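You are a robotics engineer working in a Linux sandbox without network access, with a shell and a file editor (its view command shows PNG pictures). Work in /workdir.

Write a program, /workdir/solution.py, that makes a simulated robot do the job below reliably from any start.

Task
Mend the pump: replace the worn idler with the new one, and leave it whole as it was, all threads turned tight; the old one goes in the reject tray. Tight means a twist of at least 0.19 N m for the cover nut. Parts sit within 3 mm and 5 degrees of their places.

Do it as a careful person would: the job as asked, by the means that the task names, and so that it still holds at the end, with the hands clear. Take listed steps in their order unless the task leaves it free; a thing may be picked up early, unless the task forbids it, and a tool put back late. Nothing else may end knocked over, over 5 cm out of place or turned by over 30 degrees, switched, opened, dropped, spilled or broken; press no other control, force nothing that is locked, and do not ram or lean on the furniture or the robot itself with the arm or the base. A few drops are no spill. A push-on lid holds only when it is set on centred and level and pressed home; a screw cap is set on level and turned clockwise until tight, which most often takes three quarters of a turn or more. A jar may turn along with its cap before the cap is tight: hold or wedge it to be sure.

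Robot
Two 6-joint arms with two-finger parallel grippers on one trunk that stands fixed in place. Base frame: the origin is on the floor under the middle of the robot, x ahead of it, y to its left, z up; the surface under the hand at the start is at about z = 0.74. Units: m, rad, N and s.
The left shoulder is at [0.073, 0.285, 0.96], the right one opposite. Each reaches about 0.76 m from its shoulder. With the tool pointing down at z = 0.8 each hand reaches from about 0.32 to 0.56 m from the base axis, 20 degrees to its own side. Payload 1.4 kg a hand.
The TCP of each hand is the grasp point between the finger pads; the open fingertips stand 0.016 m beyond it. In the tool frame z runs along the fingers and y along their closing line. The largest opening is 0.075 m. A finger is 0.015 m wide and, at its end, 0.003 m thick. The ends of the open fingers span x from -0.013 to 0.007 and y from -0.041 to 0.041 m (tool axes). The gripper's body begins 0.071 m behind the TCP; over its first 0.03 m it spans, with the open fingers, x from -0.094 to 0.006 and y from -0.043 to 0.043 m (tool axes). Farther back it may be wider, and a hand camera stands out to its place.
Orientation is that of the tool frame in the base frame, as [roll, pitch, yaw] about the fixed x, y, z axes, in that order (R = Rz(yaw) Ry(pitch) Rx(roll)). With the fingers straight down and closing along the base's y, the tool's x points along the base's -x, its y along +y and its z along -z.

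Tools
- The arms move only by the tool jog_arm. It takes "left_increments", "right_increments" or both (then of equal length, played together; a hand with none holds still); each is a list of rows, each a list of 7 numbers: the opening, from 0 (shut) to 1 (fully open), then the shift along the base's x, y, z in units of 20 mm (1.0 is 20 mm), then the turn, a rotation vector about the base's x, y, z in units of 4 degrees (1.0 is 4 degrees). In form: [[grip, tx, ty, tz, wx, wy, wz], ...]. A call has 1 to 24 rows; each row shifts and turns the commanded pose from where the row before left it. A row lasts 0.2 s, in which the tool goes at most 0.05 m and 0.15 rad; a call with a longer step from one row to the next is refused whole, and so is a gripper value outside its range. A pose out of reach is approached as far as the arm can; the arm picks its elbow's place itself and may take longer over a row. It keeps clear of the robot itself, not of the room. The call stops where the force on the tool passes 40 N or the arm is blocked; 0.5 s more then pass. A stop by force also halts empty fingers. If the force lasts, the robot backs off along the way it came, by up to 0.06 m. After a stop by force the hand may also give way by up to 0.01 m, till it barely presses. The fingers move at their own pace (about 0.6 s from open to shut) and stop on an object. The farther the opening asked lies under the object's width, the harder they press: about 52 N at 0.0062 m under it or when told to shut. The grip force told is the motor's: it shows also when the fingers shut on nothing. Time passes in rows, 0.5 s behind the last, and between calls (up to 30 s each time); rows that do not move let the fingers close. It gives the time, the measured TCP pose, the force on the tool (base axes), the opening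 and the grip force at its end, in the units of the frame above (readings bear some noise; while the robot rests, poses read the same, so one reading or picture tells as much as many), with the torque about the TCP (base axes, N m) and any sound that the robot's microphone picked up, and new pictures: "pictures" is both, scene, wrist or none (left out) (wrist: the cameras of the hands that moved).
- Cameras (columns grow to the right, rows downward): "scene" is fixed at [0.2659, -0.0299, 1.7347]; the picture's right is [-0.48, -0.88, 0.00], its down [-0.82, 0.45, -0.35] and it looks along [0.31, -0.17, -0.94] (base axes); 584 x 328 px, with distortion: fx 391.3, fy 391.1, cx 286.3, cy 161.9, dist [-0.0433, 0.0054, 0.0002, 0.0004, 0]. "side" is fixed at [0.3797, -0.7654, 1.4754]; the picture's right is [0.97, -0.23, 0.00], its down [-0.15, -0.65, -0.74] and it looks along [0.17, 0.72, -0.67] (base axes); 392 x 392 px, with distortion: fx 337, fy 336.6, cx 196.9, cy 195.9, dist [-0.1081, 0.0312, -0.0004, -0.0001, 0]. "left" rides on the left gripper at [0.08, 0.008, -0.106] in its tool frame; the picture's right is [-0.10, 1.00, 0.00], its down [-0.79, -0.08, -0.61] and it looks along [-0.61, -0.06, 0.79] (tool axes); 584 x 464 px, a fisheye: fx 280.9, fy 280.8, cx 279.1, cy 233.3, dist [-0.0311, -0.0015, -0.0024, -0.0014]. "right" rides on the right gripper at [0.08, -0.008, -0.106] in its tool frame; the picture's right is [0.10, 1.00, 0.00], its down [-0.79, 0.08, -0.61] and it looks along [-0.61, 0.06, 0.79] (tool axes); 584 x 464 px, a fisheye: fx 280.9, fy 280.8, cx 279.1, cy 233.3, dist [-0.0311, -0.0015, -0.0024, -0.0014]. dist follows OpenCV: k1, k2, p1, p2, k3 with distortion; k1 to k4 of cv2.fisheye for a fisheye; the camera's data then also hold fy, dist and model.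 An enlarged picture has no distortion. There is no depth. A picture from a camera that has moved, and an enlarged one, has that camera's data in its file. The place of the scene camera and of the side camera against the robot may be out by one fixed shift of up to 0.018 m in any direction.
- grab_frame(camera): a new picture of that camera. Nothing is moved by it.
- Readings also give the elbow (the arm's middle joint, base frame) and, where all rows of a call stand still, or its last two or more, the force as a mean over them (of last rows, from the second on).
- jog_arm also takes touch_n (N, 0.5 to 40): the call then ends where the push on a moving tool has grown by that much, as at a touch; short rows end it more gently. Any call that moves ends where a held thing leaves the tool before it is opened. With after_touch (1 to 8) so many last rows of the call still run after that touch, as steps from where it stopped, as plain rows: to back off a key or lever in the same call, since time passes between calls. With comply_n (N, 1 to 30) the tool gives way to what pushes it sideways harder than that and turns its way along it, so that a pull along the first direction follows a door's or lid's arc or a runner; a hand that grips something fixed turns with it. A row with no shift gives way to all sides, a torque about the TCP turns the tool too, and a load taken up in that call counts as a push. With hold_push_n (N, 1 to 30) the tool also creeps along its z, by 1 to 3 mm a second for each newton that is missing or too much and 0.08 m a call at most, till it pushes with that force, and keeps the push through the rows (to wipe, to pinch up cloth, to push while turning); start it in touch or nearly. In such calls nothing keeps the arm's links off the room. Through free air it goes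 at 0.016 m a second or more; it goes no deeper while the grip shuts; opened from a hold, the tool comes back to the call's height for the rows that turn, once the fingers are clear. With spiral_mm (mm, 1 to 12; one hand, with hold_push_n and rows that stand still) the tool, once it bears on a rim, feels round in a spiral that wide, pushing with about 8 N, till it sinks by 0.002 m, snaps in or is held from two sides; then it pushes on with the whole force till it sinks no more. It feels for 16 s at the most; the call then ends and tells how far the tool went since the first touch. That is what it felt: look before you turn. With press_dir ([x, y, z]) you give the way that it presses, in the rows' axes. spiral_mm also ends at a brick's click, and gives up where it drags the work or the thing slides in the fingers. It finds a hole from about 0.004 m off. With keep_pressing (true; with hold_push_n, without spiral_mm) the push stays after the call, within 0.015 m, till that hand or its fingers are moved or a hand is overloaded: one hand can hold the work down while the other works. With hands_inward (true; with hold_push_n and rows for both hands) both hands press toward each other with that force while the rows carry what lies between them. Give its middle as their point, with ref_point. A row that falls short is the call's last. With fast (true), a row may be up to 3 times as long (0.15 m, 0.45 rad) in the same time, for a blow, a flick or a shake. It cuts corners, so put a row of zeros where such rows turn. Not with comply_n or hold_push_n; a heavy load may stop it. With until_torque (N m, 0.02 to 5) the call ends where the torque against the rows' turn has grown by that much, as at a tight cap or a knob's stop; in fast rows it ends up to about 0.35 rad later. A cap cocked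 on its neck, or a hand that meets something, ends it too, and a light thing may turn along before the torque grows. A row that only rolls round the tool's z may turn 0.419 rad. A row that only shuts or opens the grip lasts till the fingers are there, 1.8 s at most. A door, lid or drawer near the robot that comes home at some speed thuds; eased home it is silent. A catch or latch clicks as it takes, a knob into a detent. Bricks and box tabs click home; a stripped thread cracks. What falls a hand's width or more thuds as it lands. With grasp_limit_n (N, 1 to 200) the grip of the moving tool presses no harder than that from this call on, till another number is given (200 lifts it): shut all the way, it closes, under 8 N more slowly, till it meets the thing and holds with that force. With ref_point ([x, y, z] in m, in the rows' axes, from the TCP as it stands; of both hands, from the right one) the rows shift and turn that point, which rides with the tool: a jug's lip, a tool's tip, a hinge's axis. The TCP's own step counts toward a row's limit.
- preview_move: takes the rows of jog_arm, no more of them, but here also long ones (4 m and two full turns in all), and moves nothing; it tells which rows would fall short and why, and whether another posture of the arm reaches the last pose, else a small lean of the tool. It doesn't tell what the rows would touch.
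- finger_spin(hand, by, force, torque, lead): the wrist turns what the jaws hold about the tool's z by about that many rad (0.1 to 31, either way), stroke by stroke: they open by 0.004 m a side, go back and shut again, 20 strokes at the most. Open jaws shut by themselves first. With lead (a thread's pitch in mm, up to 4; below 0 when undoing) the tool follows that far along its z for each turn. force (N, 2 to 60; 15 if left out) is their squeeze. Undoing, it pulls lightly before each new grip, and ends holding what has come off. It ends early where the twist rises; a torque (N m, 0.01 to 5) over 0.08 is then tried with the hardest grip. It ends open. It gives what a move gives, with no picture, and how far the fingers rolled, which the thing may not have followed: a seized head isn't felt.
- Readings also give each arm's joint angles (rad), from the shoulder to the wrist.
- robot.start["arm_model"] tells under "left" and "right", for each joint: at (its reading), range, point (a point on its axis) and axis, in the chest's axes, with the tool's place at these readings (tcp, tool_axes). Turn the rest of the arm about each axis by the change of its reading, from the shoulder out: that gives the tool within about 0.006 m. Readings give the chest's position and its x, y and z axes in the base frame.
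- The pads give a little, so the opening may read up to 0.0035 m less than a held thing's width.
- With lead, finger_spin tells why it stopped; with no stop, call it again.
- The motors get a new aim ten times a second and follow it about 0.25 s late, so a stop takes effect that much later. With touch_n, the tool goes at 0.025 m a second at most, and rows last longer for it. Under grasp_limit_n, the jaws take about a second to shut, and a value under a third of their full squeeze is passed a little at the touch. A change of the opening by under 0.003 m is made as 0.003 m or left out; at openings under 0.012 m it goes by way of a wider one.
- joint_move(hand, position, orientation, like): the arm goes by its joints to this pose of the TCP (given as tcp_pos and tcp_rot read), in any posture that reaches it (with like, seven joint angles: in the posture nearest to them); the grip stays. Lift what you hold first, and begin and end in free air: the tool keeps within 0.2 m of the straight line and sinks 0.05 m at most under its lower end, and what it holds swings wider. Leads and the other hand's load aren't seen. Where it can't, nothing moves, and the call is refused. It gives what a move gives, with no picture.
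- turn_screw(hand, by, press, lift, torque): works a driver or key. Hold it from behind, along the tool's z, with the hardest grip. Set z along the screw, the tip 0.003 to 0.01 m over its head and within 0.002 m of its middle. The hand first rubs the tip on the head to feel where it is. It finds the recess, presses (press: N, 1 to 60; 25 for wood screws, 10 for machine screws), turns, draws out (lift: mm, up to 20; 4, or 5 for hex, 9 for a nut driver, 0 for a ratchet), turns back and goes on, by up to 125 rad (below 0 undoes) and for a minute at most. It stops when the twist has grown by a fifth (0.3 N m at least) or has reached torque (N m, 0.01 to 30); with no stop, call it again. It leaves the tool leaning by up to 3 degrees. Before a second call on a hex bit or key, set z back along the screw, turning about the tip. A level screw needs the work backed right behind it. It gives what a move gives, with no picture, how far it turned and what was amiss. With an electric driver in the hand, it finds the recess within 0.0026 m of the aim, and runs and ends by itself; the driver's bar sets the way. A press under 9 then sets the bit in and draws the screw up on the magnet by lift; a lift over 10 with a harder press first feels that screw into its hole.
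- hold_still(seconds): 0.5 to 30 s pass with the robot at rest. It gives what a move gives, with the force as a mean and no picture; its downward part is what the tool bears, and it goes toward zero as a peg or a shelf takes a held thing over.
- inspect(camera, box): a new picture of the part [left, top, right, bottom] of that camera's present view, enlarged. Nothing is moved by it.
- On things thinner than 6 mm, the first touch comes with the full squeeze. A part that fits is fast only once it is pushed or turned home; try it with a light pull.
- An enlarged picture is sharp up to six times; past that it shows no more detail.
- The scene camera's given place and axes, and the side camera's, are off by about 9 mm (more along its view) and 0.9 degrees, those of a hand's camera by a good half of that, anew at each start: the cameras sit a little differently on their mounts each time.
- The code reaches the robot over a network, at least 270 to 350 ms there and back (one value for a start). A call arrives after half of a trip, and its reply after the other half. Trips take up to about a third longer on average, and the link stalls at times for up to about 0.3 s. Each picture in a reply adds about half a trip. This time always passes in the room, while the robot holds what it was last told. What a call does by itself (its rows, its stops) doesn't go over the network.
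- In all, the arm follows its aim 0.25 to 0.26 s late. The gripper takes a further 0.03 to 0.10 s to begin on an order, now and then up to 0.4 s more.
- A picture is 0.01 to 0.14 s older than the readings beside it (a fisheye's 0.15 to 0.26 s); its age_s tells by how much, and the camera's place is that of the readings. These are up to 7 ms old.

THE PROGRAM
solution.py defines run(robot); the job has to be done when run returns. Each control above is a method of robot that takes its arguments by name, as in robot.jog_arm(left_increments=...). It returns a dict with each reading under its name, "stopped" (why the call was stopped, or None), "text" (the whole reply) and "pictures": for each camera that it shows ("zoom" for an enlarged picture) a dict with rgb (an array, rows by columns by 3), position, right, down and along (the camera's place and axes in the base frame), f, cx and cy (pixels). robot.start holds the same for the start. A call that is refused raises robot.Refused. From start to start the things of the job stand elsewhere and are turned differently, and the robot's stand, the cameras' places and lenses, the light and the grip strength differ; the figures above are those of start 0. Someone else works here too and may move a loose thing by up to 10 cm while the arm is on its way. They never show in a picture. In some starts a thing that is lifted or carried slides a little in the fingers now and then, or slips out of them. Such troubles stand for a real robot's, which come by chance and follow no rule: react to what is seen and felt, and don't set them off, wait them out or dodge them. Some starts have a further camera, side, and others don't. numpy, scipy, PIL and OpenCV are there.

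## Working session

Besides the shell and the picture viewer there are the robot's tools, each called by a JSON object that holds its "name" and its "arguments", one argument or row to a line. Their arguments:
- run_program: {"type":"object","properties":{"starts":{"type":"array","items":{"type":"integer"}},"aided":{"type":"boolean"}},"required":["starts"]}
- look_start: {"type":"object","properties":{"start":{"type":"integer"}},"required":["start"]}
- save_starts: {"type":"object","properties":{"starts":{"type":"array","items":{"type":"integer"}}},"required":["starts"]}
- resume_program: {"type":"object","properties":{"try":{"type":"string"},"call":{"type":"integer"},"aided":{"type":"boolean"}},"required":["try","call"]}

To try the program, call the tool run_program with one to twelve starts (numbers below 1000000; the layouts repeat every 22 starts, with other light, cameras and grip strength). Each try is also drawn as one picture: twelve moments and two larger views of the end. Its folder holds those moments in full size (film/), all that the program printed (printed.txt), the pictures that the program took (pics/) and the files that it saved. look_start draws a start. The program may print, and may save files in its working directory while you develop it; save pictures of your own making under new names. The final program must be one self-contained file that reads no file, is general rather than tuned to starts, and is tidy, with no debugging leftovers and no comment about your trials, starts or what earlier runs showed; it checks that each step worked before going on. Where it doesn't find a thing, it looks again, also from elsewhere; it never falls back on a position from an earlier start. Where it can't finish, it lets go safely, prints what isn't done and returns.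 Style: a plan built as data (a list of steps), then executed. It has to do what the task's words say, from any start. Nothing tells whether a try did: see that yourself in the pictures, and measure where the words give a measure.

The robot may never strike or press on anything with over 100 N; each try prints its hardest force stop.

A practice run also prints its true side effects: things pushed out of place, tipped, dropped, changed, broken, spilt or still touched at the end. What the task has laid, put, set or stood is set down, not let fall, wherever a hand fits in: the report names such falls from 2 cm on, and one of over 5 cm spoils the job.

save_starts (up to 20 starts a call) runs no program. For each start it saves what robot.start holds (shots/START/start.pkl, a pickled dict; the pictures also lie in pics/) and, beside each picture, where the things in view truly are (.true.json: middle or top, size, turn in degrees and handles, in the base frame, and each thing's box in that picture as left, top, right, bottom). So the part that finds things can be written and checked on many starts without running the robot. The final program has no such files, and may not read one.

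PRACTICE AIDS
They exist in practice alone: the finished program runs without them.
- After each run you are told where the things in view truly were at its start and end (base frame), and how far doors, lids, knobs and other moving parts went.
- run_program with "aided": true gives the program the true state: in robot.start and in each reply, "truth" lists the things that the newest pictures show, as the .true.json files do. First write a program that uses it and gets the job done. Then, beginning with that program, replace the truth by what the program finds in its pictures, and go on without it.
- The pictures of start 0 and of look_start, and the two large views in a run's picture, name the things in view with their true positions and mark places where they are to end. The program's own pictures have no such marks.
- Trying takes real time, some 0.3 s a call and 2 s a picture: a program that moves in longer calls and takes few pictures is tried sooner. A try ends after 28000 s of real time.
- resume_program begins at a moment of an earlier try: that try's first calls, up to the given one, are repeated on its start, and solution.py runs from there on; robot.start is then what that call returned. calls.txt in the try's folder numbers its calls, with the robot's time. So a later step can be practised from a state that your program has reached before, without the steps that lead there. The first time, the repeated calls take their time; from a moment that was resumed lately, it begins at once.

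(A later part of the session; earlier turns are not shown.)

View /workdir/dev/m1.png

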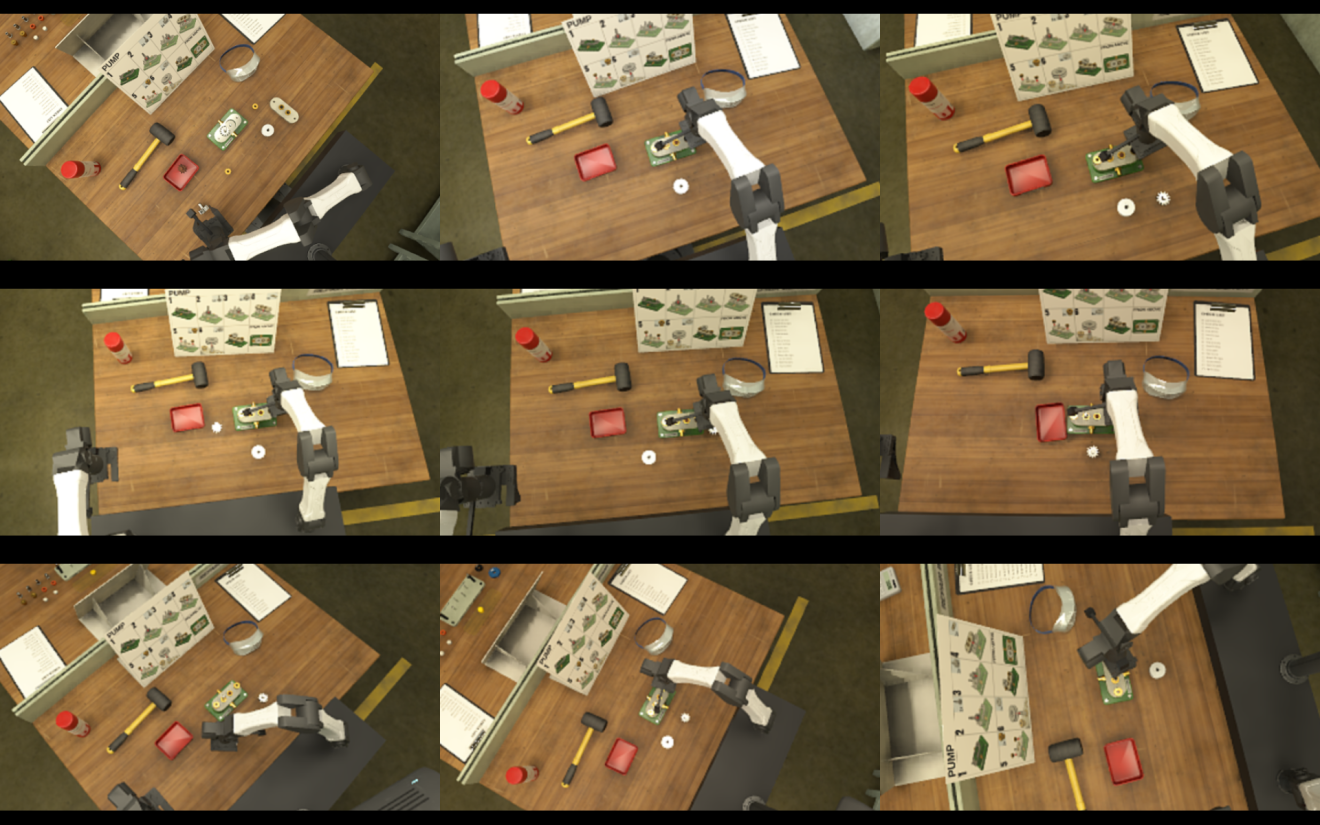

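```bash
cd /workdir && wc -l src/*.py && cat src/a_geometry.py src/b_shapes.py
```

```text
   92 src/a_geometry.py
  221 src/b_shapes.py
  331 src/c_vision.py
  249 src/d_arm.py
  935 src/e_job.py
 1828 total
"""Mends the pump: takes it apart, swaps the worn idler for the new one and builds it up again.

The right arm does the work. All poses are kept in the pump's frame: its origin lies on the bench under the pump's
middle, x runs from the driving gear to the idler and z up. The hand's camera finds each thing by its edges.
"""
from contextlib import suppress
from copy import copy
from itertools import product

import cv2
import numpy as np
from scipy.spatial.transform import Rotation

MM = 1e-3
DEG = np.pi / 180
TURN = 2 * np.pi
HERE = np.eye(4)
inv = np.linalg.inv
norm = np.linalg.norm


class Trouble(Exception):
    """A step did not work out, and may be tried again."""


class Hopeless(Exception):
    """The job cannot be finished."""


# ---------------------------------------------------------------- geometry

def rot(vector):
    return cv2.Rodrigues(np.array(vector, float))[0]


def rvec(matrix):
    return Rotation.from_matrix(matrix[:3, :3]).as_rotvec()


def pose(rotation=np.eye(3), place=(0, 0, 0)):
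    out = np.eye(4)
    out[:3, :3], out[:3, 3] = rotation, place
    return out


def at(x=0.0, y=0.0, z=0.0, yaw=0.0):
    """An upright pose, given in millimetres and radians."""
    return pose(rot([0, 0, yaw]), np.array([x, y, z]) * MM)


def apply(frame, points):
    return points @ frame[:3, :3].T + frame[:3, 3]


def gap(here, there):
    """The shift and the turn that lead from one pose to another, in their common axes."""
    return np.concatenate([there[:3, 3] - here[:3, 3], rvec(there[:3, :3] @ here[:3, :3].T)])


def moved(frame, step):
    return pose(rot(step[3:]) @ frame[:3, :3], frame[:3, 3] + step[:3])


def raised(frame, height):
    return pose(frame[:3, :3], frame[:3, 3] + [0, 0, height])


def withdrawn(tool, distance):
    """The tool's pose after it has gone up between the planes of its pads."""
    up = np.array([0, 0, 1]) - tool[:3, 1] * tool[2, 1]
    return pose(tool[:3, :3], tool[:3, 3] + up / up[2] * distance)


def swing(start, end):
    """The least turn that takes one direction to another."""
    axis = np.cross(start, end)
    return rot(axis * np.arctan2(norm(axis), np.dot(start, end)) / max(norm(axis), 1e-12))


def yaw_of(frame):
    return np.arctan2(frame[1, 0] - frame[0, 1] * np.sign(frame[2, 2]),
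                      frame[0, 0] + frame[1, 1] * np.sign(frame[2, 2]))


def tilt_of(frame):
    return np.arccos(np.clip(frame[2, 2], -1, 1))


def wrap(angle, period=TURN):
    return (angle + period / 2) % period - period / 2


# ---------------------------------------------------------------- shapes (millimetres)

def line(corners, z=None, step=2.0, closed=False):
    """Points and directions along a polyline, at the height z if its corners are plane."""
    corners = np.array(corners, float)
    if z is not None:
        corners = np.c_[corners, np.full(len(corners), z)]
    out = []
    for a, b in zip(corners if closed else corners[:-1], np.roll(corners, -1, 0)):
        n = max(1, round(norm(b - a) / step))
        share = (np.arange(n)[:, None] + 1) / (n + 1)
        out.append(np.c_[a + share * (b - a), np.tile((b - a) / norm(b - a), (n, 1))])
    return np.vstack(out)


def ring(x, radius, z, step=1.5):
    n = round(TURN * radius / step)
    c, s = np.cos(np.arange(n) * TURN / n), np.sin(np.arange(n) * TURN / n)
    return np.c_[x + radius * c, radius * s, np.full(n, z), -s, c, np.zeros(n)]


def oval(half_x, half_y, radius, z, step=2.5):
    """The outline of a rectangle with round corners."""
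    a, b = half_x - radius, half_y - radius
    arcs = ring(0, radius, z, step)
    arcs[:, :2] += np.where(arcs[:, :2] < 0, -1, 1) * [a, b]
    sides = [line([(-a, s * half_y), (a, s * half_y)], z, step) for s in (1, -1) if a > 1]
    sides += [line([(s * half_x, -b), (s * half_x, b)], z, step) for s in (1, -1) if b > 1]
    return np.vstack([arcs] + sides)


def hexagon(x, y, radius, z):
    angles = (30 + 60 * np.arange(6)) * DEG
    return line(np.c_[x + radius * np.cos(angles), y + radius * np.sin(angles)], z, closed=True)


TOOTH = TURN / 12
FLANK = np.array([(13.9, 1.72), (15.5, 2.04), (17.3, 2.05), (19.2, 1.15), (20.8, 0.2)])


def teeth(z):
    tooth = np.vstack([FLANK * [1, -1], FLANK[::-1]])
    return line(np.vstack([tooth @ rot([0, 0, k * TOOTH])[:2, :2].T for k in range(12)]), z, closed=True)


def between(edges, low, high):
    """The part of some edges that lies between two values of x."""
    return edges[(edges[:, 0] > low) & (edges[:, 0] < high)]


def post(x, radius, low, high):
    return x, 0, radius, radius, radius, low, high


class Shape:
    """A rigid thing as its visible edges, the blocks that it fills, and the round posts that show an outline.

    A block is (x, y, half length, half width, corner radius, bottom, top). The shape looks the same after a turn
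    by `period`, which is zero for a round one."""

    def __init__(self, edges, blocks, posts=(), period=TURN):
        edges = np.vstack(edges)
        self.points, self.directions = edges[:, :3] * MM, edges[:, 3:]
        self.blocks = np.array([*blocks, *posts], float) * MM
        self.posts = np.array(posts, float).reshape(-1, 7) * MM
        self.period = period
        b = self.blocks
        self.low = np.r_[(b[:, :2] - b[:, 2:4]).min(0), b[:, 5].min()]
        self.high = np.r_[(b[:, :2] + b[:, 2:4]).max(0), b[:, 6].max()]
        self.middle = (self.low + self.high) / 2

    def outline(self, eye):
        """Edge points and their directions as seen from a point in the shape's frame."""
        points, directions = [self.points], [self.directions]
        for x, y, radius, _, _, low, high in self.posts:
            heights = np.arange(low + MM, high - 0.5 * MM, 1.5 * MM)
            away = eye[:2] - [x, y]
            if norm(away) > max(2 * radius, 0.25 * abs(eye[2] - high)):
                for side in (1, -1):
                    a = np.arctan2(away[1], away[0]) + side * np.arccos(radius / norm(away))
                    points.append(np.c_[np.tile([x + radius * np.cos(a), y + radius * np.sin(a)],
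                                                (len(heights), 1)), heights])
                    directions.append(np.tile([0.0, 0.0, 1.0], (len(heights), 1)))
        return np.vstack(points), np.vstack(directions)

    def holds(self, points, margin):
        """Which points lie inside the shape, widened by a margin."""
        inside = np.zeros(len(points), bool)
        near = np.flatnonzero(((points > self.low - margin) & (points < self.high + margin)).all(1))
        p = points[near]
        for x, y, half_x, half_y, radius, low, high in self.blocks if len(near) else ():
            dx = np.maximum(abs(p[:, 0] - x) - half_x + radius, 0)
            dy = np.maximum(abs(p[:, 1] - y) - half_y + radius, 0)
            inside[near] |= (np.hypot(dx, dy) < radius + margin) & (p[:, 2] > low) & (p[:, 2] < high)
        return inside

    def hull(self):
        """Points round the shape's bottom and top."""
        rims = [oval(*block[2:5] / MM, z / MM, 6)[:, :3] * MM + [*block[:2], 0]
                for block in self.blocks for z in block[5:]]
        return np.vstack(rims)

    def core(self):
        """Points well within the shape's outline."""
        return self.middle + 0.6 * (self.hull() - self.middle)

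    def heights(self, place):
        """How high the lowest and the highest point lie at a pose."""
        heights = apply(place, self.hull())[:, 2]
        return heights.min(), heights.max()


class Housing(Shape):
    """The pump's body, which is hollow where the idler goes."""

    def holds(self, points, margin):
        inside = super().holds(points, margin)
        x, y, z = points[inside].T / MM
        inside[inside] = (np.hypot(x - AXLE_X, y) > BORE - margin / MM) | (z < FLOOR_Z)
        return inside


class Idler(Shape):
    """A gear with a stub on top. Its ridges and its underside count only where it is seen from the side or below."""

    def __init__(self):
        super().__init__([teeth(17.9), ring(0, 6, 40.2, 1)], [post(0, 20.5, 0, 17.5)], [post(0, 6.95, 18, 39)], TOOTH)
        ridges = [line(np.array([(20.8, 0, 0), (20.8, 0, 18)]) @ rot([0, 0, k * TOOTH])) for k in range(12)]
        self.side = np.vstack([teeth(0), ring(0, 5, 0, 1), *ridges])

    def outline(self, eye):
        points, directions = super().outline(eye)
        if eye[2] > 0.5 * norm(eye):
            return points, directions
        return np.vstack([points, self.side[:, :3] * MM]), np.vstack([directions, self.side[:, 3:]])

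    def holds(self, points, margin):
        inside = super().holds(points, margin)
        x, y, _ = points[inside].T / MM
        radius, angle = np.hypot(x, y), wrap(np.arctan2(y, x), TOOTH)
        inside[inside] = abs(radius * angle) < np.interp(radius, *FLANK.T, left=np.inf) + margin / MM
        return inside


class Hand(Shape):
    """The gripper at a given opening, in the tool frame."""

    OUTLINE = np.array([(5, 17.5, -35), (4.85, 7.63, -10.9), (5, 2.8, 16), (5, 0.07, 16), (-7.44, 0, 16),
                        (-33.6, 0.82, -15)])

    def __init__(self, opening):
        self.half = opening / 2 / MM
        edges = [line((self.OUTLINE + [0, self.half, 0]) * [1, side, 1], step=1.2) for side in (1, -1)]
        super().__init__(edges, [(-44, 0, 50, 90, 1, -100, 16)])

    @staticmethod
    def finger(z):
        """A finger's back edge and its thickness at a height."""
        return -7.5 + 0.85 * (z - 16), np.interp(z, [-71, -35, -10.9, 16], [34, 17.5, 7.6, 2.8])

    def holds(self, points, margin):
        """Which points the hand hides."""
        x, y, z = points.T / MM
        y, (back, thickness), blur = abs(y) - self.half, self.finger(z), 0.8
        finger = ((z < 16 + blur) & (z > -71) & (x < 5 + blur) & (x > back - blur)
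                  & (y > -blur) & (y < thickness + blur))
        return finger | ((z < -60) & (z > -100) & (x < 8) & (x > -95) & (y < 50))

    def hull(self):
        """Points on the fingers, under the gripper's body and round the camera."""
        points = []
        for z in np.arange(16, -71, -4.5):
            back, thickness = self.finger(z)
            points += [(x, side * (self.half + y), z) for x in np.linspace(back, 5, int(2.5 - back / 6))
                       for y in (0, thickness) for side in (1, -1)]
        points += [(x, y, -67) for x in range(-96, 10, 7) for y in range(-45, 46, 9)]
        points += [(80 + x, y - 8, z) for x in range(-24, 25, 8) for y in range(-24, 25, 8) for z in (-90, -130)]
        return np.array(points, float) * MM


def closing(wide, narrow):
    """The points that the hand passes as it goes from one opening to another."""
    return np.vstack([Hand(opening).hull() for opening in np.linspace(wide, narrow, 4)])


STUD_X, AXLE_X, BORE = 58, 18, 21.76
FLOOR_Z, DECK_Z, COVER_TOP_Z, STUD_TOP_Z, PULLEY_Z, SHAFT_TOP_Z = 24, 42, 56, 63, 82, 99.4

BASE = Housing(
    [oval(85.1, 50.1, 10.5, 9.7), oval(83.1, 48.1, 8.5, 12), oval(71.5, 28.6, 28.6, 42.1),
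     line([(-62.1, -46.65), (-15.9, -46.65), (-15.9, -35.35), (-62.1, -35.35)], 12, closed=True),
     between(ring(AXLE_X, BORE, 42.1), 1, 50), between(ring(-AXLE_X, BORE, 42.1), -50, -1),
     ring(STUD_X, 3, STUD_TOP_Z, 1), ring(-STUD_X, 3, STUD_TOP_Z, 1),
     ring(-AXLE_X, 7, 81.1), ring(-AXLE_X, 3.8, SHAFT_TOP_Z, 1)]
    + [hexagon(a * 72, b * 38, 5.55, 16.6) for a in (1, -1) for b in (1, -1)],
    [(0, 0, 85, 50, 10, 0, 9.7), (0, 0, 83, 48, 8, 0, 11.8), (0, 0, 72, 29, 29, 0, 41.8),
     (0, 0, 6.5, 51, 1, 20, 35), (0, 0, 10, 37, 1, 16, 38)]
    + [(a * 72, b * 38, 4.8, 4.8, 4.8, 0, 16.4) for a in (1, -1) for b in (1, -1)],
    [post(-AXLE_X, 7, DECK_Z, 81), post(-AXLE_X, 5, 81, 98.5), post(STUD_X, 3.85, 50, 62), post(-STUD_X, 3.85, 50, 62)])
DRIVE = Shape([teeth(17.9)], [post(0, 14, 0, 17.5)])
PORTS = np.array([(0, side * y, 27) for side in (1, -1) for y in (34, 46)]) * MM
KEY = np.array([(x, y, z) for x in (5.2, 5.8, 6.4) for y in np.linspace(-1.6, 1.6, 9) for z in range(61, 70)]) * MM
COVER = Shape(
    [oval(72.1, 29.1, 29.1, 13)] + [ring(x, 5.27, 14.1) for x in (STUD_X, -STUD_X)]
    + [ring(x, radius, 21.1) for x in (AXLE_X, -AXLE_X) for radius in (11.39, 7.8)],
    [(0, 0, 72, 29, 29, 0, 12.8)], [post(x, 12, 14, 20.5) for x in (AXLE_X, -AXLE_X)], period=TURN / 2)
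BUSHES = np.array([(x, 0, 18) for x in (AXLE_X, -AXLE_X)]) * MM
NUT = Shape([ring(0, 12.3, 21, 1), ring(0, 5, 21, 0.8), ring(0, 12.45, 11, 1), ring(0, 7.75, 0, 1), ring(0, 5, 0, 0.8)],
            [post(0, 12.2, 11.1, 20.95)], [post(0, 12.8, 11.4, 20.3), post(0, 8.05, 0.05, 11.2)], period=0)
PULLEY = Shape(
    [ring(0, 25.6, 15.1), ring(0, 26, 13.7), ring(0, 26, 3.1), ring(0, 10.87, 16),
     between(ring(0, 5.64, 16, 1), -6, 4.6)],
    [post(0, 25.5, 13.5, 15), post(0, 25.5, 0, 3), post(0, 18, 0, 15.5)], period=0)
KEYWAY = Shape([between(ring(0, 5, 16, 0.5), -6, 4.3), line([(4.6, -2.1), (7, -2.1), (7, 2.1), (4.6, 2.1)], 16, 0.25)],
               [post(0, 18, 0, 15.5)])
IDLER = Idler()
TRAY = Shape([oval(65, 50, 12, 28), oval(62, 47, 9, 28)],
             [(0, 0, 65, 50, 12, 0, 4)] + [(s * 63.5, 0, 2, 48, 1, 0, 27) for s in (1, -1)]
             + [(0, s * 48.5, 63, 2, 1, 0, 27) for s in (1, -1)], period=TURN / 2)
```

```bash
cd /workdir && sed -n 1,420p src/e_job.py
```

```text
# ---------------------------------------------------------------- the parts

LEANS = {lean * DEG: cost for lean, cost in
         [(10, 0), (0, 0.15), (20, 0.4), (30, 1.5), (40, 3), (-10, 1), (-20, 1.5), (-30, 2.5), (-35, 3.2)]}
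YAWS = np.arange(24) * 15 * DEG
PAD = at(2.5, 0, -9)
ROUND, ACROSS, ENDWISE = (1, 1, 0), (0, 1, 0), (0, 0, 1)
HOLDS = {PULLEY: [(9.5, 51, ROUND), (8, 15.5, ENDWISE)],
         NUT: [(15, 25, ROUND), (10.5, 20.5, ENDWISE)],
         COVER: [(12, 57.5, ACROSS)],
         IDLER: [(30, 13, ROUND), (9, 40, ROUND)]}
GREATEST_TILT = {PULLEY: 90 * DEG, NUT: 180 * DEG, COVER: 45 * DEG, IDLER: 135 * DEG}
RED, RUST = [(1.6, 6), (1, 1.7)], [(1.35, 2.1), (1.25, 1.8)]
GREY, BRASS = [(0.93, 1.3), (0.93, 1.7)], [(1, 1.9), (1.7, 5)]


class Grip:
    """The tool's pose in a part's frame, and how far the fingers open to go round the part."""

    def __init__(self, tool, hold, play=20):
        height, width, _ = hold
        self.tool, self.centre, self.width = tool, np.array([0, 0, height * MM]), width * MM
        self.opening = min((width + play) * MM, FULL_OPENING)

    def attitudes(self):
        """The attitudes that leaning the hand gives the part, each with a cost that grows with its tilt."""
        turned = [(cost, pose((pointing_down(lean) @ inv(self.tool))[:3, :3])) for lean, cost in LEANS.items()]
        return [(0.3 * cost + 12 * max(0, tilt_of(attitude) - 5 * DEG), attitude) for cost, attitude in turned]


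class Part:
    """A thing and where it is. Going down to its seat, it first meets the pump with its underside at `entry`.

    Its holds tell at which height the fingers can take it, how wide it is there, and along which of its axes they
    may close; the first hold is the usual one. Its colour is the range of red over green and of green over blue."""

    def __init__(self, name, shape, colour=None, seat=None, entry=0, seated=True):
        self.name, self.shape, self.colour, self.seat, self.entry = name, shape, colour, seat, entry * MM
        self.holds = HOLDS.get(shape)
        self.seated, self.place = seated, seat if seated else None
        self.lost, self.dropped, self.searches = False, False, 0

    def grip(self, yaw, lean):
        """The usual grip."""
        return Grip(at(z=self.holds[0][0], yaw=yaw) @ pointing_down(lean) @ PAD, self.holds[0])

    def grips(self):
        """All grips on the part as it lies, each with a cost. The fingertips stay above what it lies on."""
        floor, grips = self.shape.heights(self.place)[0] + 1.2 * MM, []
        for (rank, hold), play in product(enumerate(self.holds), (20, 9)):
            height, width, axes = hold
            shut, wide = (Hand((width + more) * MM).hull() for more in (4, play))
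            for (lean, cost), yaw in product(LEANS.items(), YAWS):
                hand = (inv(self.place) @ at(yaw=yaw) @ pointing_down(lean))[:3, :3]
                if norm(hand[:, 1] * axes) < 0.82:
                    continue
                tool = self.place @ pose(swing(hand[:, 1], hand[:, 1] * axes) @ hand, [0, 0, height * MM]) @ PAD
                rise = max(0, floor - apply(tool, wide)[:, 2].min())
                grip = Grip(inv(self.place) @ withdrawn(tool, rise), hold, play)
                if rise < 7 * MM and not self.shape.holds(apply(grip.tool, shut), 0).any():
                    grips.append((cost + 2 * rank + (play < 20) + 4 * abs(tool[2, 1]), grip))
        return grips

    def pushes(self, ahead):
        """Poses of the shut hand, as grips with a cost, from which it can push the part in a level direction."""
        hull, fingers, pushes = apply(self.place, self.shape.hull()), Hand(0).hull(), []
        low, high = self.shape.heights(self.place)
        for depth, side, (lean, cost) in product((0.8, 0.6, 0.4, 0.25), range(-90, 91, 30), LEANS.items()):
            tip = np.r_[apply(self.place, self.shape.middle)[:2], high - depth * (high - low)]
            tool = pose(rot([0, 0, np.arctan2(ahead[1], ahead[0]) + side * DEG]), tip) @ pointing_down(lean) @ at(z=-16)
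            points = apply(tool, fingers)
            overlap = (points[points[:, 2] < high + 2 * MM] @ ahead).max() - (hull @ ahead).min()
            tool[:3, 3] -= ahead * (overlap + 2 * MM)
            pushes.append((0.3 * cost + 2 * (0.8 - depth), Grip(inv(self.place) @ tool, (0, 0, None), 0)))
        return pushes

    def turns(self):
        """The turns that leave the part as it is."""
        return YAWS if self.shape is NUT else np.arange(12) * TOOTH if self.shape is IDLER else [0]

    def tumbled(self):
        """Attitudes in which the part may have come to lie, as turns about its middle."""
        spins = np.arange(0, self.shape.period, 10 * DEG) if self.shape.period else [0]
        return [at(yaw=way) @ pose(rot([0, tilt, 0])) @ at(yaw=spin - way) @ pose(place=-self.shape.middle)
                for tilt in np.arange(0, GREATEST_TILT.get(self.shape, 0) + DEG, TURN / 24)
                for way in np.linspace(0, TURN, max(1, round(24 * np.sin(tilt))), endpoint=False) for spin in spins]

    def upright(self, place):
        """The upright pose nearest to one that is a little tilted."""
        centre = np.array([0, 0, self.holds[0][0] * MM if self.holds else 0])
        return pose(rot([0, 0, yaw_of(place)]), apply(place, centre) - centre)

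    def slack(self, across, up, tilt, turn):
        return [across * MM, across * MM, up * MM, tilt * DEG, tilt * DEG, (turn if self.shape.period else 1e-3) * DEG]

    def clear_of(self, tool):
        """The tool's pose when it has gone up from a grip till the fingertips are above the part."""
        return withdrawn(tool, self.shape.heights(self.place)[1] + 28 * MM - tool[2, 3])


class Astray(Trouble):
    """A part is not where it was thought to be."""

    def __init__(self, part, how):
        super().__init__(f"the {part.name} {how}")
        self.part = part


# ---------------------------------------------------------------- the job

PITCH, THREAD = 1.25 * MM, 6.3 * MM
SNUG, TIGHT, AIMED_TWIST = 0.2, 0.3, 0.38
SQUEEZE = 60
HEADINGS = np.array([15, -15, 45, 0, 30, -35]) * DEG
PUMP_SLACK = [5 * MM] * 3 + [1 * DEG] * 3
KEYWAY_SLACK = [1 * MM, 1 * MM, 1e-5, 1e-4, 1e-4, 15 * DEG]
WIDE_SLACK = [30 * MM] * 3 + [6 * DEG] * 3


class Job:
    def __init__(self, robot):
        self.robot, self.arm, self.bench = robot, Arm(robot), Bench()
        self.parts = {part.name: part for part in (
            Part("housing", BASE, seat=HERE),
            Part("driving gear", DRIVE, seat=at(-AXLE_X, 0, FLOOR_Z)),
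            Part("tray", TRAY, RED, seated=False),
            Part("pulley", PULLEY, GREY, at(-AXLE_X, 0, PULLEY_Z), SHAFT_TOP_Z),
            Part("first nut", NUT, BRASS, at(STUD_X, 0, COVER_TOP_Z), STUD_TOP_Z),
            Part("second nut", NUT, BRASS, at(-STUD_X, 0, COVER_TOP_Z), STUD_TOP_Z),
            Part("cover", COVER, GREY, at(0, 0, DECK_Z), SHAFT_TOP_Z),
            Part("worn idler", IDLER, RUST, at(AXLE_X, 0, FLOOR_Z, TOOTH / 2), DECK_Z),
            Part("new idler", IDLER, GREY, at(AXLE_X, 0, FLOOR_Z, TOOTH / 2), DECK_Z, seated=False))}
        self.held, self.grip = None, None

    # ------------------------------------------------------------ looking

    def standing(self, *but):
        """The parts that are known to stand on the bench or to sit in the pump."""
        return [part for part in self.parts.values()
                if part.place is not None and not part.lost and part not in (self.held, *but)]

    def bodies(self, *but):
        return [(part.shape, part.place) for part in self.standing(*but)]

    def landmarks(self, *but):
        return [part for part in self.standing(*but) if part.seated and part.shape not in (IDLER, DRIVE)]

    def in_the_way(self, *but):
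        """All that may hide something, in the camera's frame."""
        hand = [(Hand(self.arm.width), HERE)]
        if self.held and self.held not in but:
            hand.append((self.held.shape, inv(self.grip.tool)))
        return placed(self.bodies(*but), inv(self.arm.camera)) + placed(hand, inv(self.arm.mount))

    def carried(self):
        """The pose of the held part."""
        return self.arm.tool @ inv(self.grip.tool)

    def see(self, loose=None):
        """Looks at what the hand holds, and at the pump but for a `loose` part of it. Returns the last picture."""
        arm = self.arm
        if self.held and (self.held.shape is not IDLER or self.carried()[2, 3] > DECK_Z * MM):
            self.see_held()
        near = self.carried() if self.held else loose and loose.place
        needed = None if near is None else apply(inv(arm.camera) @ near, (self.held or loose).shape.points)
        view = arm.look(apply(inv(arm.camera), BASE.points), needed)
        fixed = self.landmarks(loose)
        bodies, others, guess = [(p.shape, p.place) for p in fixed], self.in_the_way(*fixed), inv(arm.camera)
        match = follow(view, bodies, others, guess, PUMP_SLACK, 24)
        if match.support < 0.75:
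            match = best_of([match, self.seek(view, bodies, others, guess)])
        if match.support < 0.6 or match.count < 80:
            raise Trouble("the pump does not look as it should")
        arm.sighted(inv(arm.mount @ match.frame))
        return view

    @staticmethod
    def seek(view, bodies, others, guess):
        """Finds the pump in a picture where its pose is only roughly known."""
        frames = [pose(guess[:3, :3], guess[:3, 3] * scale) @ at(yaw=yaw * DEG)
                  for scale in (0.94, 0.97, 1, 1.03, 1.06) for yaw in (-6, -3, 0, 3, 6)]
        match = refine(view, bodies, others, sweep(view, bodies, others, frames, 90)[0], WIDE_SLACK,
                       reaches=(8, 6, 4, 3, 2, 1.5, 1.2))
        return follow(view, bodies, others, match.frame, WIDE_SLACK, 10)

    def see_held(self):
        """Finds how the part sits in the fingers, where it may have slid or swung."""
        part, arm = self.held, self.arm
        guess, others = inv(self.grip.tool @ arm.mount), self.in_the_way(part)
        view = arm.look(apply(guess, part.shape.points))
        match = follow(view, [(part.shape, HERE)], others, guess, part.slack(2, 2, 2, 2), 50)
        if match.support < 0.7:
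            frames = [inv(self.grip.tool @ pose(rot([0, angle, 0]), [0, 0, -slide]) @ arm.mount)
                      for angle in np.arange(-30, 31, 5) * DEG for slide in (0, 6 * MM)]
            match = best_of([match, *rummage(view, part.shape, others, frames, 80, part.slack(5, 5, 6, 6))])
        if match.support < 0.55:
            raise Trouble(f"the {part.name} does not sit in the fingers as it should")
        self.grip.tool = inv(arm.mount @ match.frame)

    def zoom(self, part, middle, reach):
        """An enlarged picture of the space in which a part lies whose middle is within `reach` of a point."""
        half = part.shape.high - part.shape.middle
        corners = [middle + grid(1, half[0] + reach, z).reshape(-1, 3) for z in (-half[2], half[2])]
        return self.arm.look(apply(inv(self.arm.camera), np.vstack(corners)))

    def may_lie(self, part, place):
        """Whether a loose part can be at a pose: on the bench or on another part, but not inside one."""
        core, hull = apply(place, part.shape.core()), apply(place, part.shape.hull())
        borne = abs(hull[:, 2].min()) < 15 * MM or self.hits(np.vstack([core, hull]) - [0, 0, 8 * MM], 6 * MM, part)
        return borne and all(shape.holds(apply(inv(there), core), 0).mean() < 0.1 for shape, there in self.bodies(part))

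    def has_colour(self, view, part, frame):
        """Whether a picture shows a part's colour at a pose."""
        core = apply(frame, part.shape.core())
        colours = view.colours(core[view.shows(view.pixels(core)) & unhidden(core, np.zeros(3), self.in_the_way(part))])
        return len(colours) > 5 and all(low < np.median(ratios) < high for (low, high), ratios
                                        in zip(part.colour, (colours[:, :2] / colours[:, 1:]).T))

    def any_way_up(self, view, part, middle, reach, rises=(0,), least=0.42):
        """The best fit of a part that lies in any attitude near a point, or so much higher on the line of sight."""
        camera, others, attitudes = self.arm.camera, self.in_the_way(part), part.tumbled()
        sight, best = camera[:3, 3] - middle, Match(HERE)
        frames = [inv(camera) @ pose(place=middle + sight * rise / sight[2]) @ attitude
                  for rise in rises for attitude in attitudes]
        question = part.shape, others, frames, reach * view.focal[0] / norm(sight), part.slack(15, 15, 15, 15)
        matches = rummage(view, *question)
        if part.shape is NUT:
            matches += [refine(view, [(NUT, HERE)], others, match.frame, part.slack(2, 2, 3, 3), reaches=(2, 1.5, 1.2))
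                        for match in rummage(view.brass(), *question)]
        for match in matches:
            if match.support > 0.5 and self.may_lie(part, camera @ match.frame):
                rating = likeness(view, part.shape, others, match.frame)
                if rating > least and self.has_colour(view, part, match.frame):
                    best, least = match, rating
        return best

    def accept(self, view, part, match):
        """Notes where a match shows a part, unless the match is poor or of the wrong colour. Tells which."""
        shape, frame = part.shape, match.frame
        if match.support < 0.5 or match.count < 60 or not self.has_colour(view, part, frame):
            return False
        seen = self.arm.camera @ frame
        upright = tilt_of(seen) < 4 * DEG
        if shape is PULLEY and upright:
            others = self.in_the_way(part)
            keyway = best_of(refine(view, [(KEYWAY, HERE)], others, frame @ at(yaw=yaw), KEYWAY_SLACK) for yaw in YAWS)
            seen = seen @ at(yaw=yaw_of(inv(frame) @ keyway.frame))
        elif part.place is not None:
            seen = max((seen @ at(yaw=yaw) for yaw in np.arange(0, TURN, shape.period or DEG)),
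                       key=lambda alike: (alike * part.place)[:3, :3].sum())
        part.place, part.lost = part.upright(seen) if upright else seen, False
        if part.holds and upright and norm(gap(part.seat, seen)[:2]) < 4 * MM and seen[2, 3] < part.entry + 4 * MM:
            part.place[:2, 3], part.seated = part.seat[:2, 3], True
        return True

    def examine(self, part, guess, reach=25 * MM):
        """Looks closely for a part near a pose, and notes where it is. Tells whether it is there."""
        shape, middle = part.shape, apply(guess, part.shape.middle)
        view = self.zoom(part, middle, reach)
        frame, body, others = inv(self.arm.camera) @ guess, [(shape, HERE)], self.in_the_way(part)
        if tilt_of(guess) > DEG:
            match = follow(view, body, others, frame, part.slack(10, 10, 6, 10), 40)
        else:
            yaws = np.arange(-15, 15, 2) * DEG if shape.period else [0]
            starts = frame, frame @ search(view, body, frame, reach, max(0.5 * MM, shape.high[0] / 80), yaws)[0]
            match = best_of(follow(view, body, others, start, part.slack(10, 4, 0.7, 10), 10) for start in starts)
        rating = likeness(view, shape, others, match.frame) if part.holds else 1
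        if rating < (0.58 if shape is NUT or tilt_of(guess) > DEG else 0.42) and part in self.standing():
            other = self.any_way_up(view, part, middle, reach + 15 * MM, least=max(rating + 0.05, 0.42))
            if self.accept(view, part, other):
                return True
        return rating > 0.3 and self.accept(view, part, match)

    def overlook(self, vantage):
        """Maps the bench from a pose above it. Returns the picture."""
        arm = self.arm
        self.travel(vantage, FULL_OPENING)
        with suppress(Trouble):
            self.see()
        view = arm.look_round()
        self.bench.update(view, arm.camera, self.in_the_way())
        return view

    def spot(self, part, view):
        """Tries the likeliest places of an upright part in an overview. Tells whether it is at one of them."""
        shape, strange = part.shape, grown(self.bench.strange, 3)

        def possible(points):
            taken = [norm(points - other.place[:3, 3], axis=-1) < 20 * MM for other in self.standing(part)
                     if other.shape is not TRAY]
            return self.bench.lookup(strange, points) & ~np.any(taken, 0)

        yaws = np.arange(0, shape.period, 5 * DEG) if shape.period else [0]
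        guesses = search(view, [(shape, HERE)], inv(self.arm.camera), 0.36, max(1.2 * MM, shape.high[0] / 28), yaws, 3,
                         possible)
        if part.dropped:
            guesses.insert(0, part.seat)
        return any(self.examine(part, guess, 12 * MM) for guess in guesses)

    def loose_brass(self, view):
        """The places at a lying nut's height where an overview shows brass that belongs to nothing known."""
        eye, height, known = self.arm.camera[:3, 3], NUT.middle[2], [PORTS]
        known += [apply(place, BUSHES if shape is COVER else NUT.middle[None]) for shape, place in self.bodies()
                  if shape in (COVER, NUT)]
        known = eye + (np.vstack(known) - eye) * (height - eye[2]) / (np.vstack(known)[:, 2:] - eye[2])
        return [place for place in glints(view, self.arm.camera, height) if norm(known - place, axis=1).min() > 10 * MM]

    def hunt(self, part, view):
        """Searches an overview piece by piece for a fallen part, outward from where it was last."""
        last = np.r_[part.place[:2, 3], part.shape.middle[2]]
        places, reach = grid(2, 0.12).reshape(-1, 3) + last, 70 * MM
        if part.shape is NUT:
            places, reach = self.loose_brass(view), 14 * MM
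        for place in sorted(filter(self.arm.can_see, places), key=lambda place: norm(place - last)):
            view = self.zoom(part, place, reach)
            rises = np.array([0, 28, 56, 84] if norm(place) < 0.17 else [0]) * MM
            if self.accept(view, part, self.any_way_up(view, part, place, reach, rises, 0.42 + norm(place - last) / 3)):
                return True
        return False

    def find(self, part):
        """Looks for a lost part from one place after another. Each new search for it begins at the next place."""
        arm = self.arm
        vantages = [arm.vantage(heading) for heading in (self.heading(part.place), *HEADINGS)]
        vantages[1:1] = [arm.within_reach(at(0, 0, 170, self.unrolled(HERE) + side * DEG) @ pointing_down(0))
                         for side in (100, -100)]
        for _ in vantages:
            view = self.overlook(vantages[part.searches % len(vantages)])
            part.searches += 1
            if (part.shape is not NUT and self.spot(part, view)) or self.hunt(part, view):
                return
        raise Hopeless(f"the {part.name} is nowhere to be seen")

    def locate(self, part):
        """Finds a part anew from close by."""
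        before = part.place
        if part is self.held or (part.seated and not part.dropped):
            self.see()
        elif part.seated:
            self.gauge(part)
        elif not self.examine(part, before):
            raise Astray(part, "is not where it was")
        elif norm(gap(before, part.place)[3:]) > 20 * DEG:
            raise Trouble(f"the {part.name} lies otherwise than it seemed")

    def gauge(self, part):
        """Looks at a part that sits on the pump and notes how high it is. Returns its height over its seat."""
        view, arm = self.see(part), self.arm
        body, others, guess = [(part.shape, HERE)], self.in_the_way(part), inv(arm.camera) @ part.place
        slack = part.slack(0.1 if part.shape is NUT else 1, 10, 0.5, 3)
        match = best_of(refine(view, body, others, guess @ at(z=z), slack, guess) for z in (-1.5, 0, 1.5))
        if match.support < 0.55:
            raise Astray(part, "does not sit on the pump")
        seen = arm.camera @ match.frame
        part.place = pose(rot([0, 0, yaw_of(seen)]), seen[:3, 3])
        return part.place[2, 3] - part.seat[2, 3]

    def heading(self, place):
        return self.arm.chain.heading(self.arm.in_base(place)[:3, 3])

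    def unrolled(self, place):
        """The yaw that the hand has over a place when its wrist is not rolled."""
        return self.arm.chain.roll(self.arm.in_base(pose(pointing_down(0)[:3, :3], place[:3, 3])))

    # ------------------------------------------------------------ choosing poses

    def hits(self, points, margin, *but):
        """Whether any of some points comes within a margin of a part."""
        return any(shape.holds(apply(inv(place), points), margin).any() for shape, place in self.bodies(*but))

    def strain(self, part, place, grip):
        """How badly it suits the hand to grip a part at a place: infinite out of reach, or if it hits something."""
        tool = place @ grip.tool
        room = min(self.arm.room(tool), self.arm.room(raised(tool, max(part.entry + 45 * MM - tool[2, 3], 0.03))))
        points = apply(tool, Hand(grip.opening).hull())
        points = points[points[:, 2] < 105 * MM]
        away = points[norm(points[:, :2] - tool[:2, 3], axis=1) > part.shape.high[0] + 30 * MM]
        if room < 0.04 or (points[:, 2] < -8 * MM).any() or (away[:, 2] < 12 * MM).any():
            return np.inf
        if self.hits(points, 2.5 * MM, part) or self.hits(apply(tool, closing(grip.opening, grip.width)), 0, part):
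            return np.inf
        over_strange = away[self.bench.lookup(self.bench.strange, away), 2]
        return (1.5 * self.hits(points, 6 * MM, part) + 0.4 * self.hits(points, 12 * MM, part)
                + 5 * max(0, 0.15 - room) + 2 * (over_strange < 80 * MM).any() + 8 * (over_strange < 40 * MM).any())

    def easiest(self, part, options, bound=np.inf, known=None):
        """Of (cost, place, grip), the one that suits best, with its strain added; None if none is under `bound`."""
        known = {} if known is None else known
        chain, frame = self.arm.chain, self.arm.in_base(HERE)
        rolled = [(cost + 0.1 * roll ** 2, place, grip) for cost, place, grip in options
                  for roll in [chain.roll(frame @ place @ grip.tool)] if abs(roll) < 2.1]
        best = None
        for cost, place, grip in sorted(rolled, key=lambda option: option[0]):
            if cost >= bound:
                break
            key = grip.opening, *(place @ grip.tool).round(4).flat
            if key not in known:
                known[key] = self.strain(part, place, grip)
            cost += known[key]
            if cost < bound:
                best, bound = (cost, place, grip), cost
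        return best

    def grip_for(self, part, goals):
        """The usual grip that suits best both for taking a part and for bringing it to one of `goals`, or None."""
        yaws = [0, np.pi] if part.shape is COVER else YAWS
        options = [(cost, part.place, part.grip(yaw, lean)) for lean, cost in LEANS.items() if lean >= 0
                   for yaw in yaws]
        best, bound, known = None, np.inf, {}
        while take := self.easiest(part, options, bound, known):
            cost, _, grip = take
            options = [option for option in options if option[2] is not grip]
            if bring := self.easiest(part, [(*goal, grip) for goal in goals], bound - cost, known):
                best, bound = grip, cost + bring[0]
        return best

    def any_grip(self, part):
        """The grip on a part, however it lies, with which it can be put down most nearly upright; or None."""
        best = self.easiest(part, [(cost + min(cost for cost, _ in grip.attitudes()), part.place, grip)
                                   for cost, grip in part.grips()])
```

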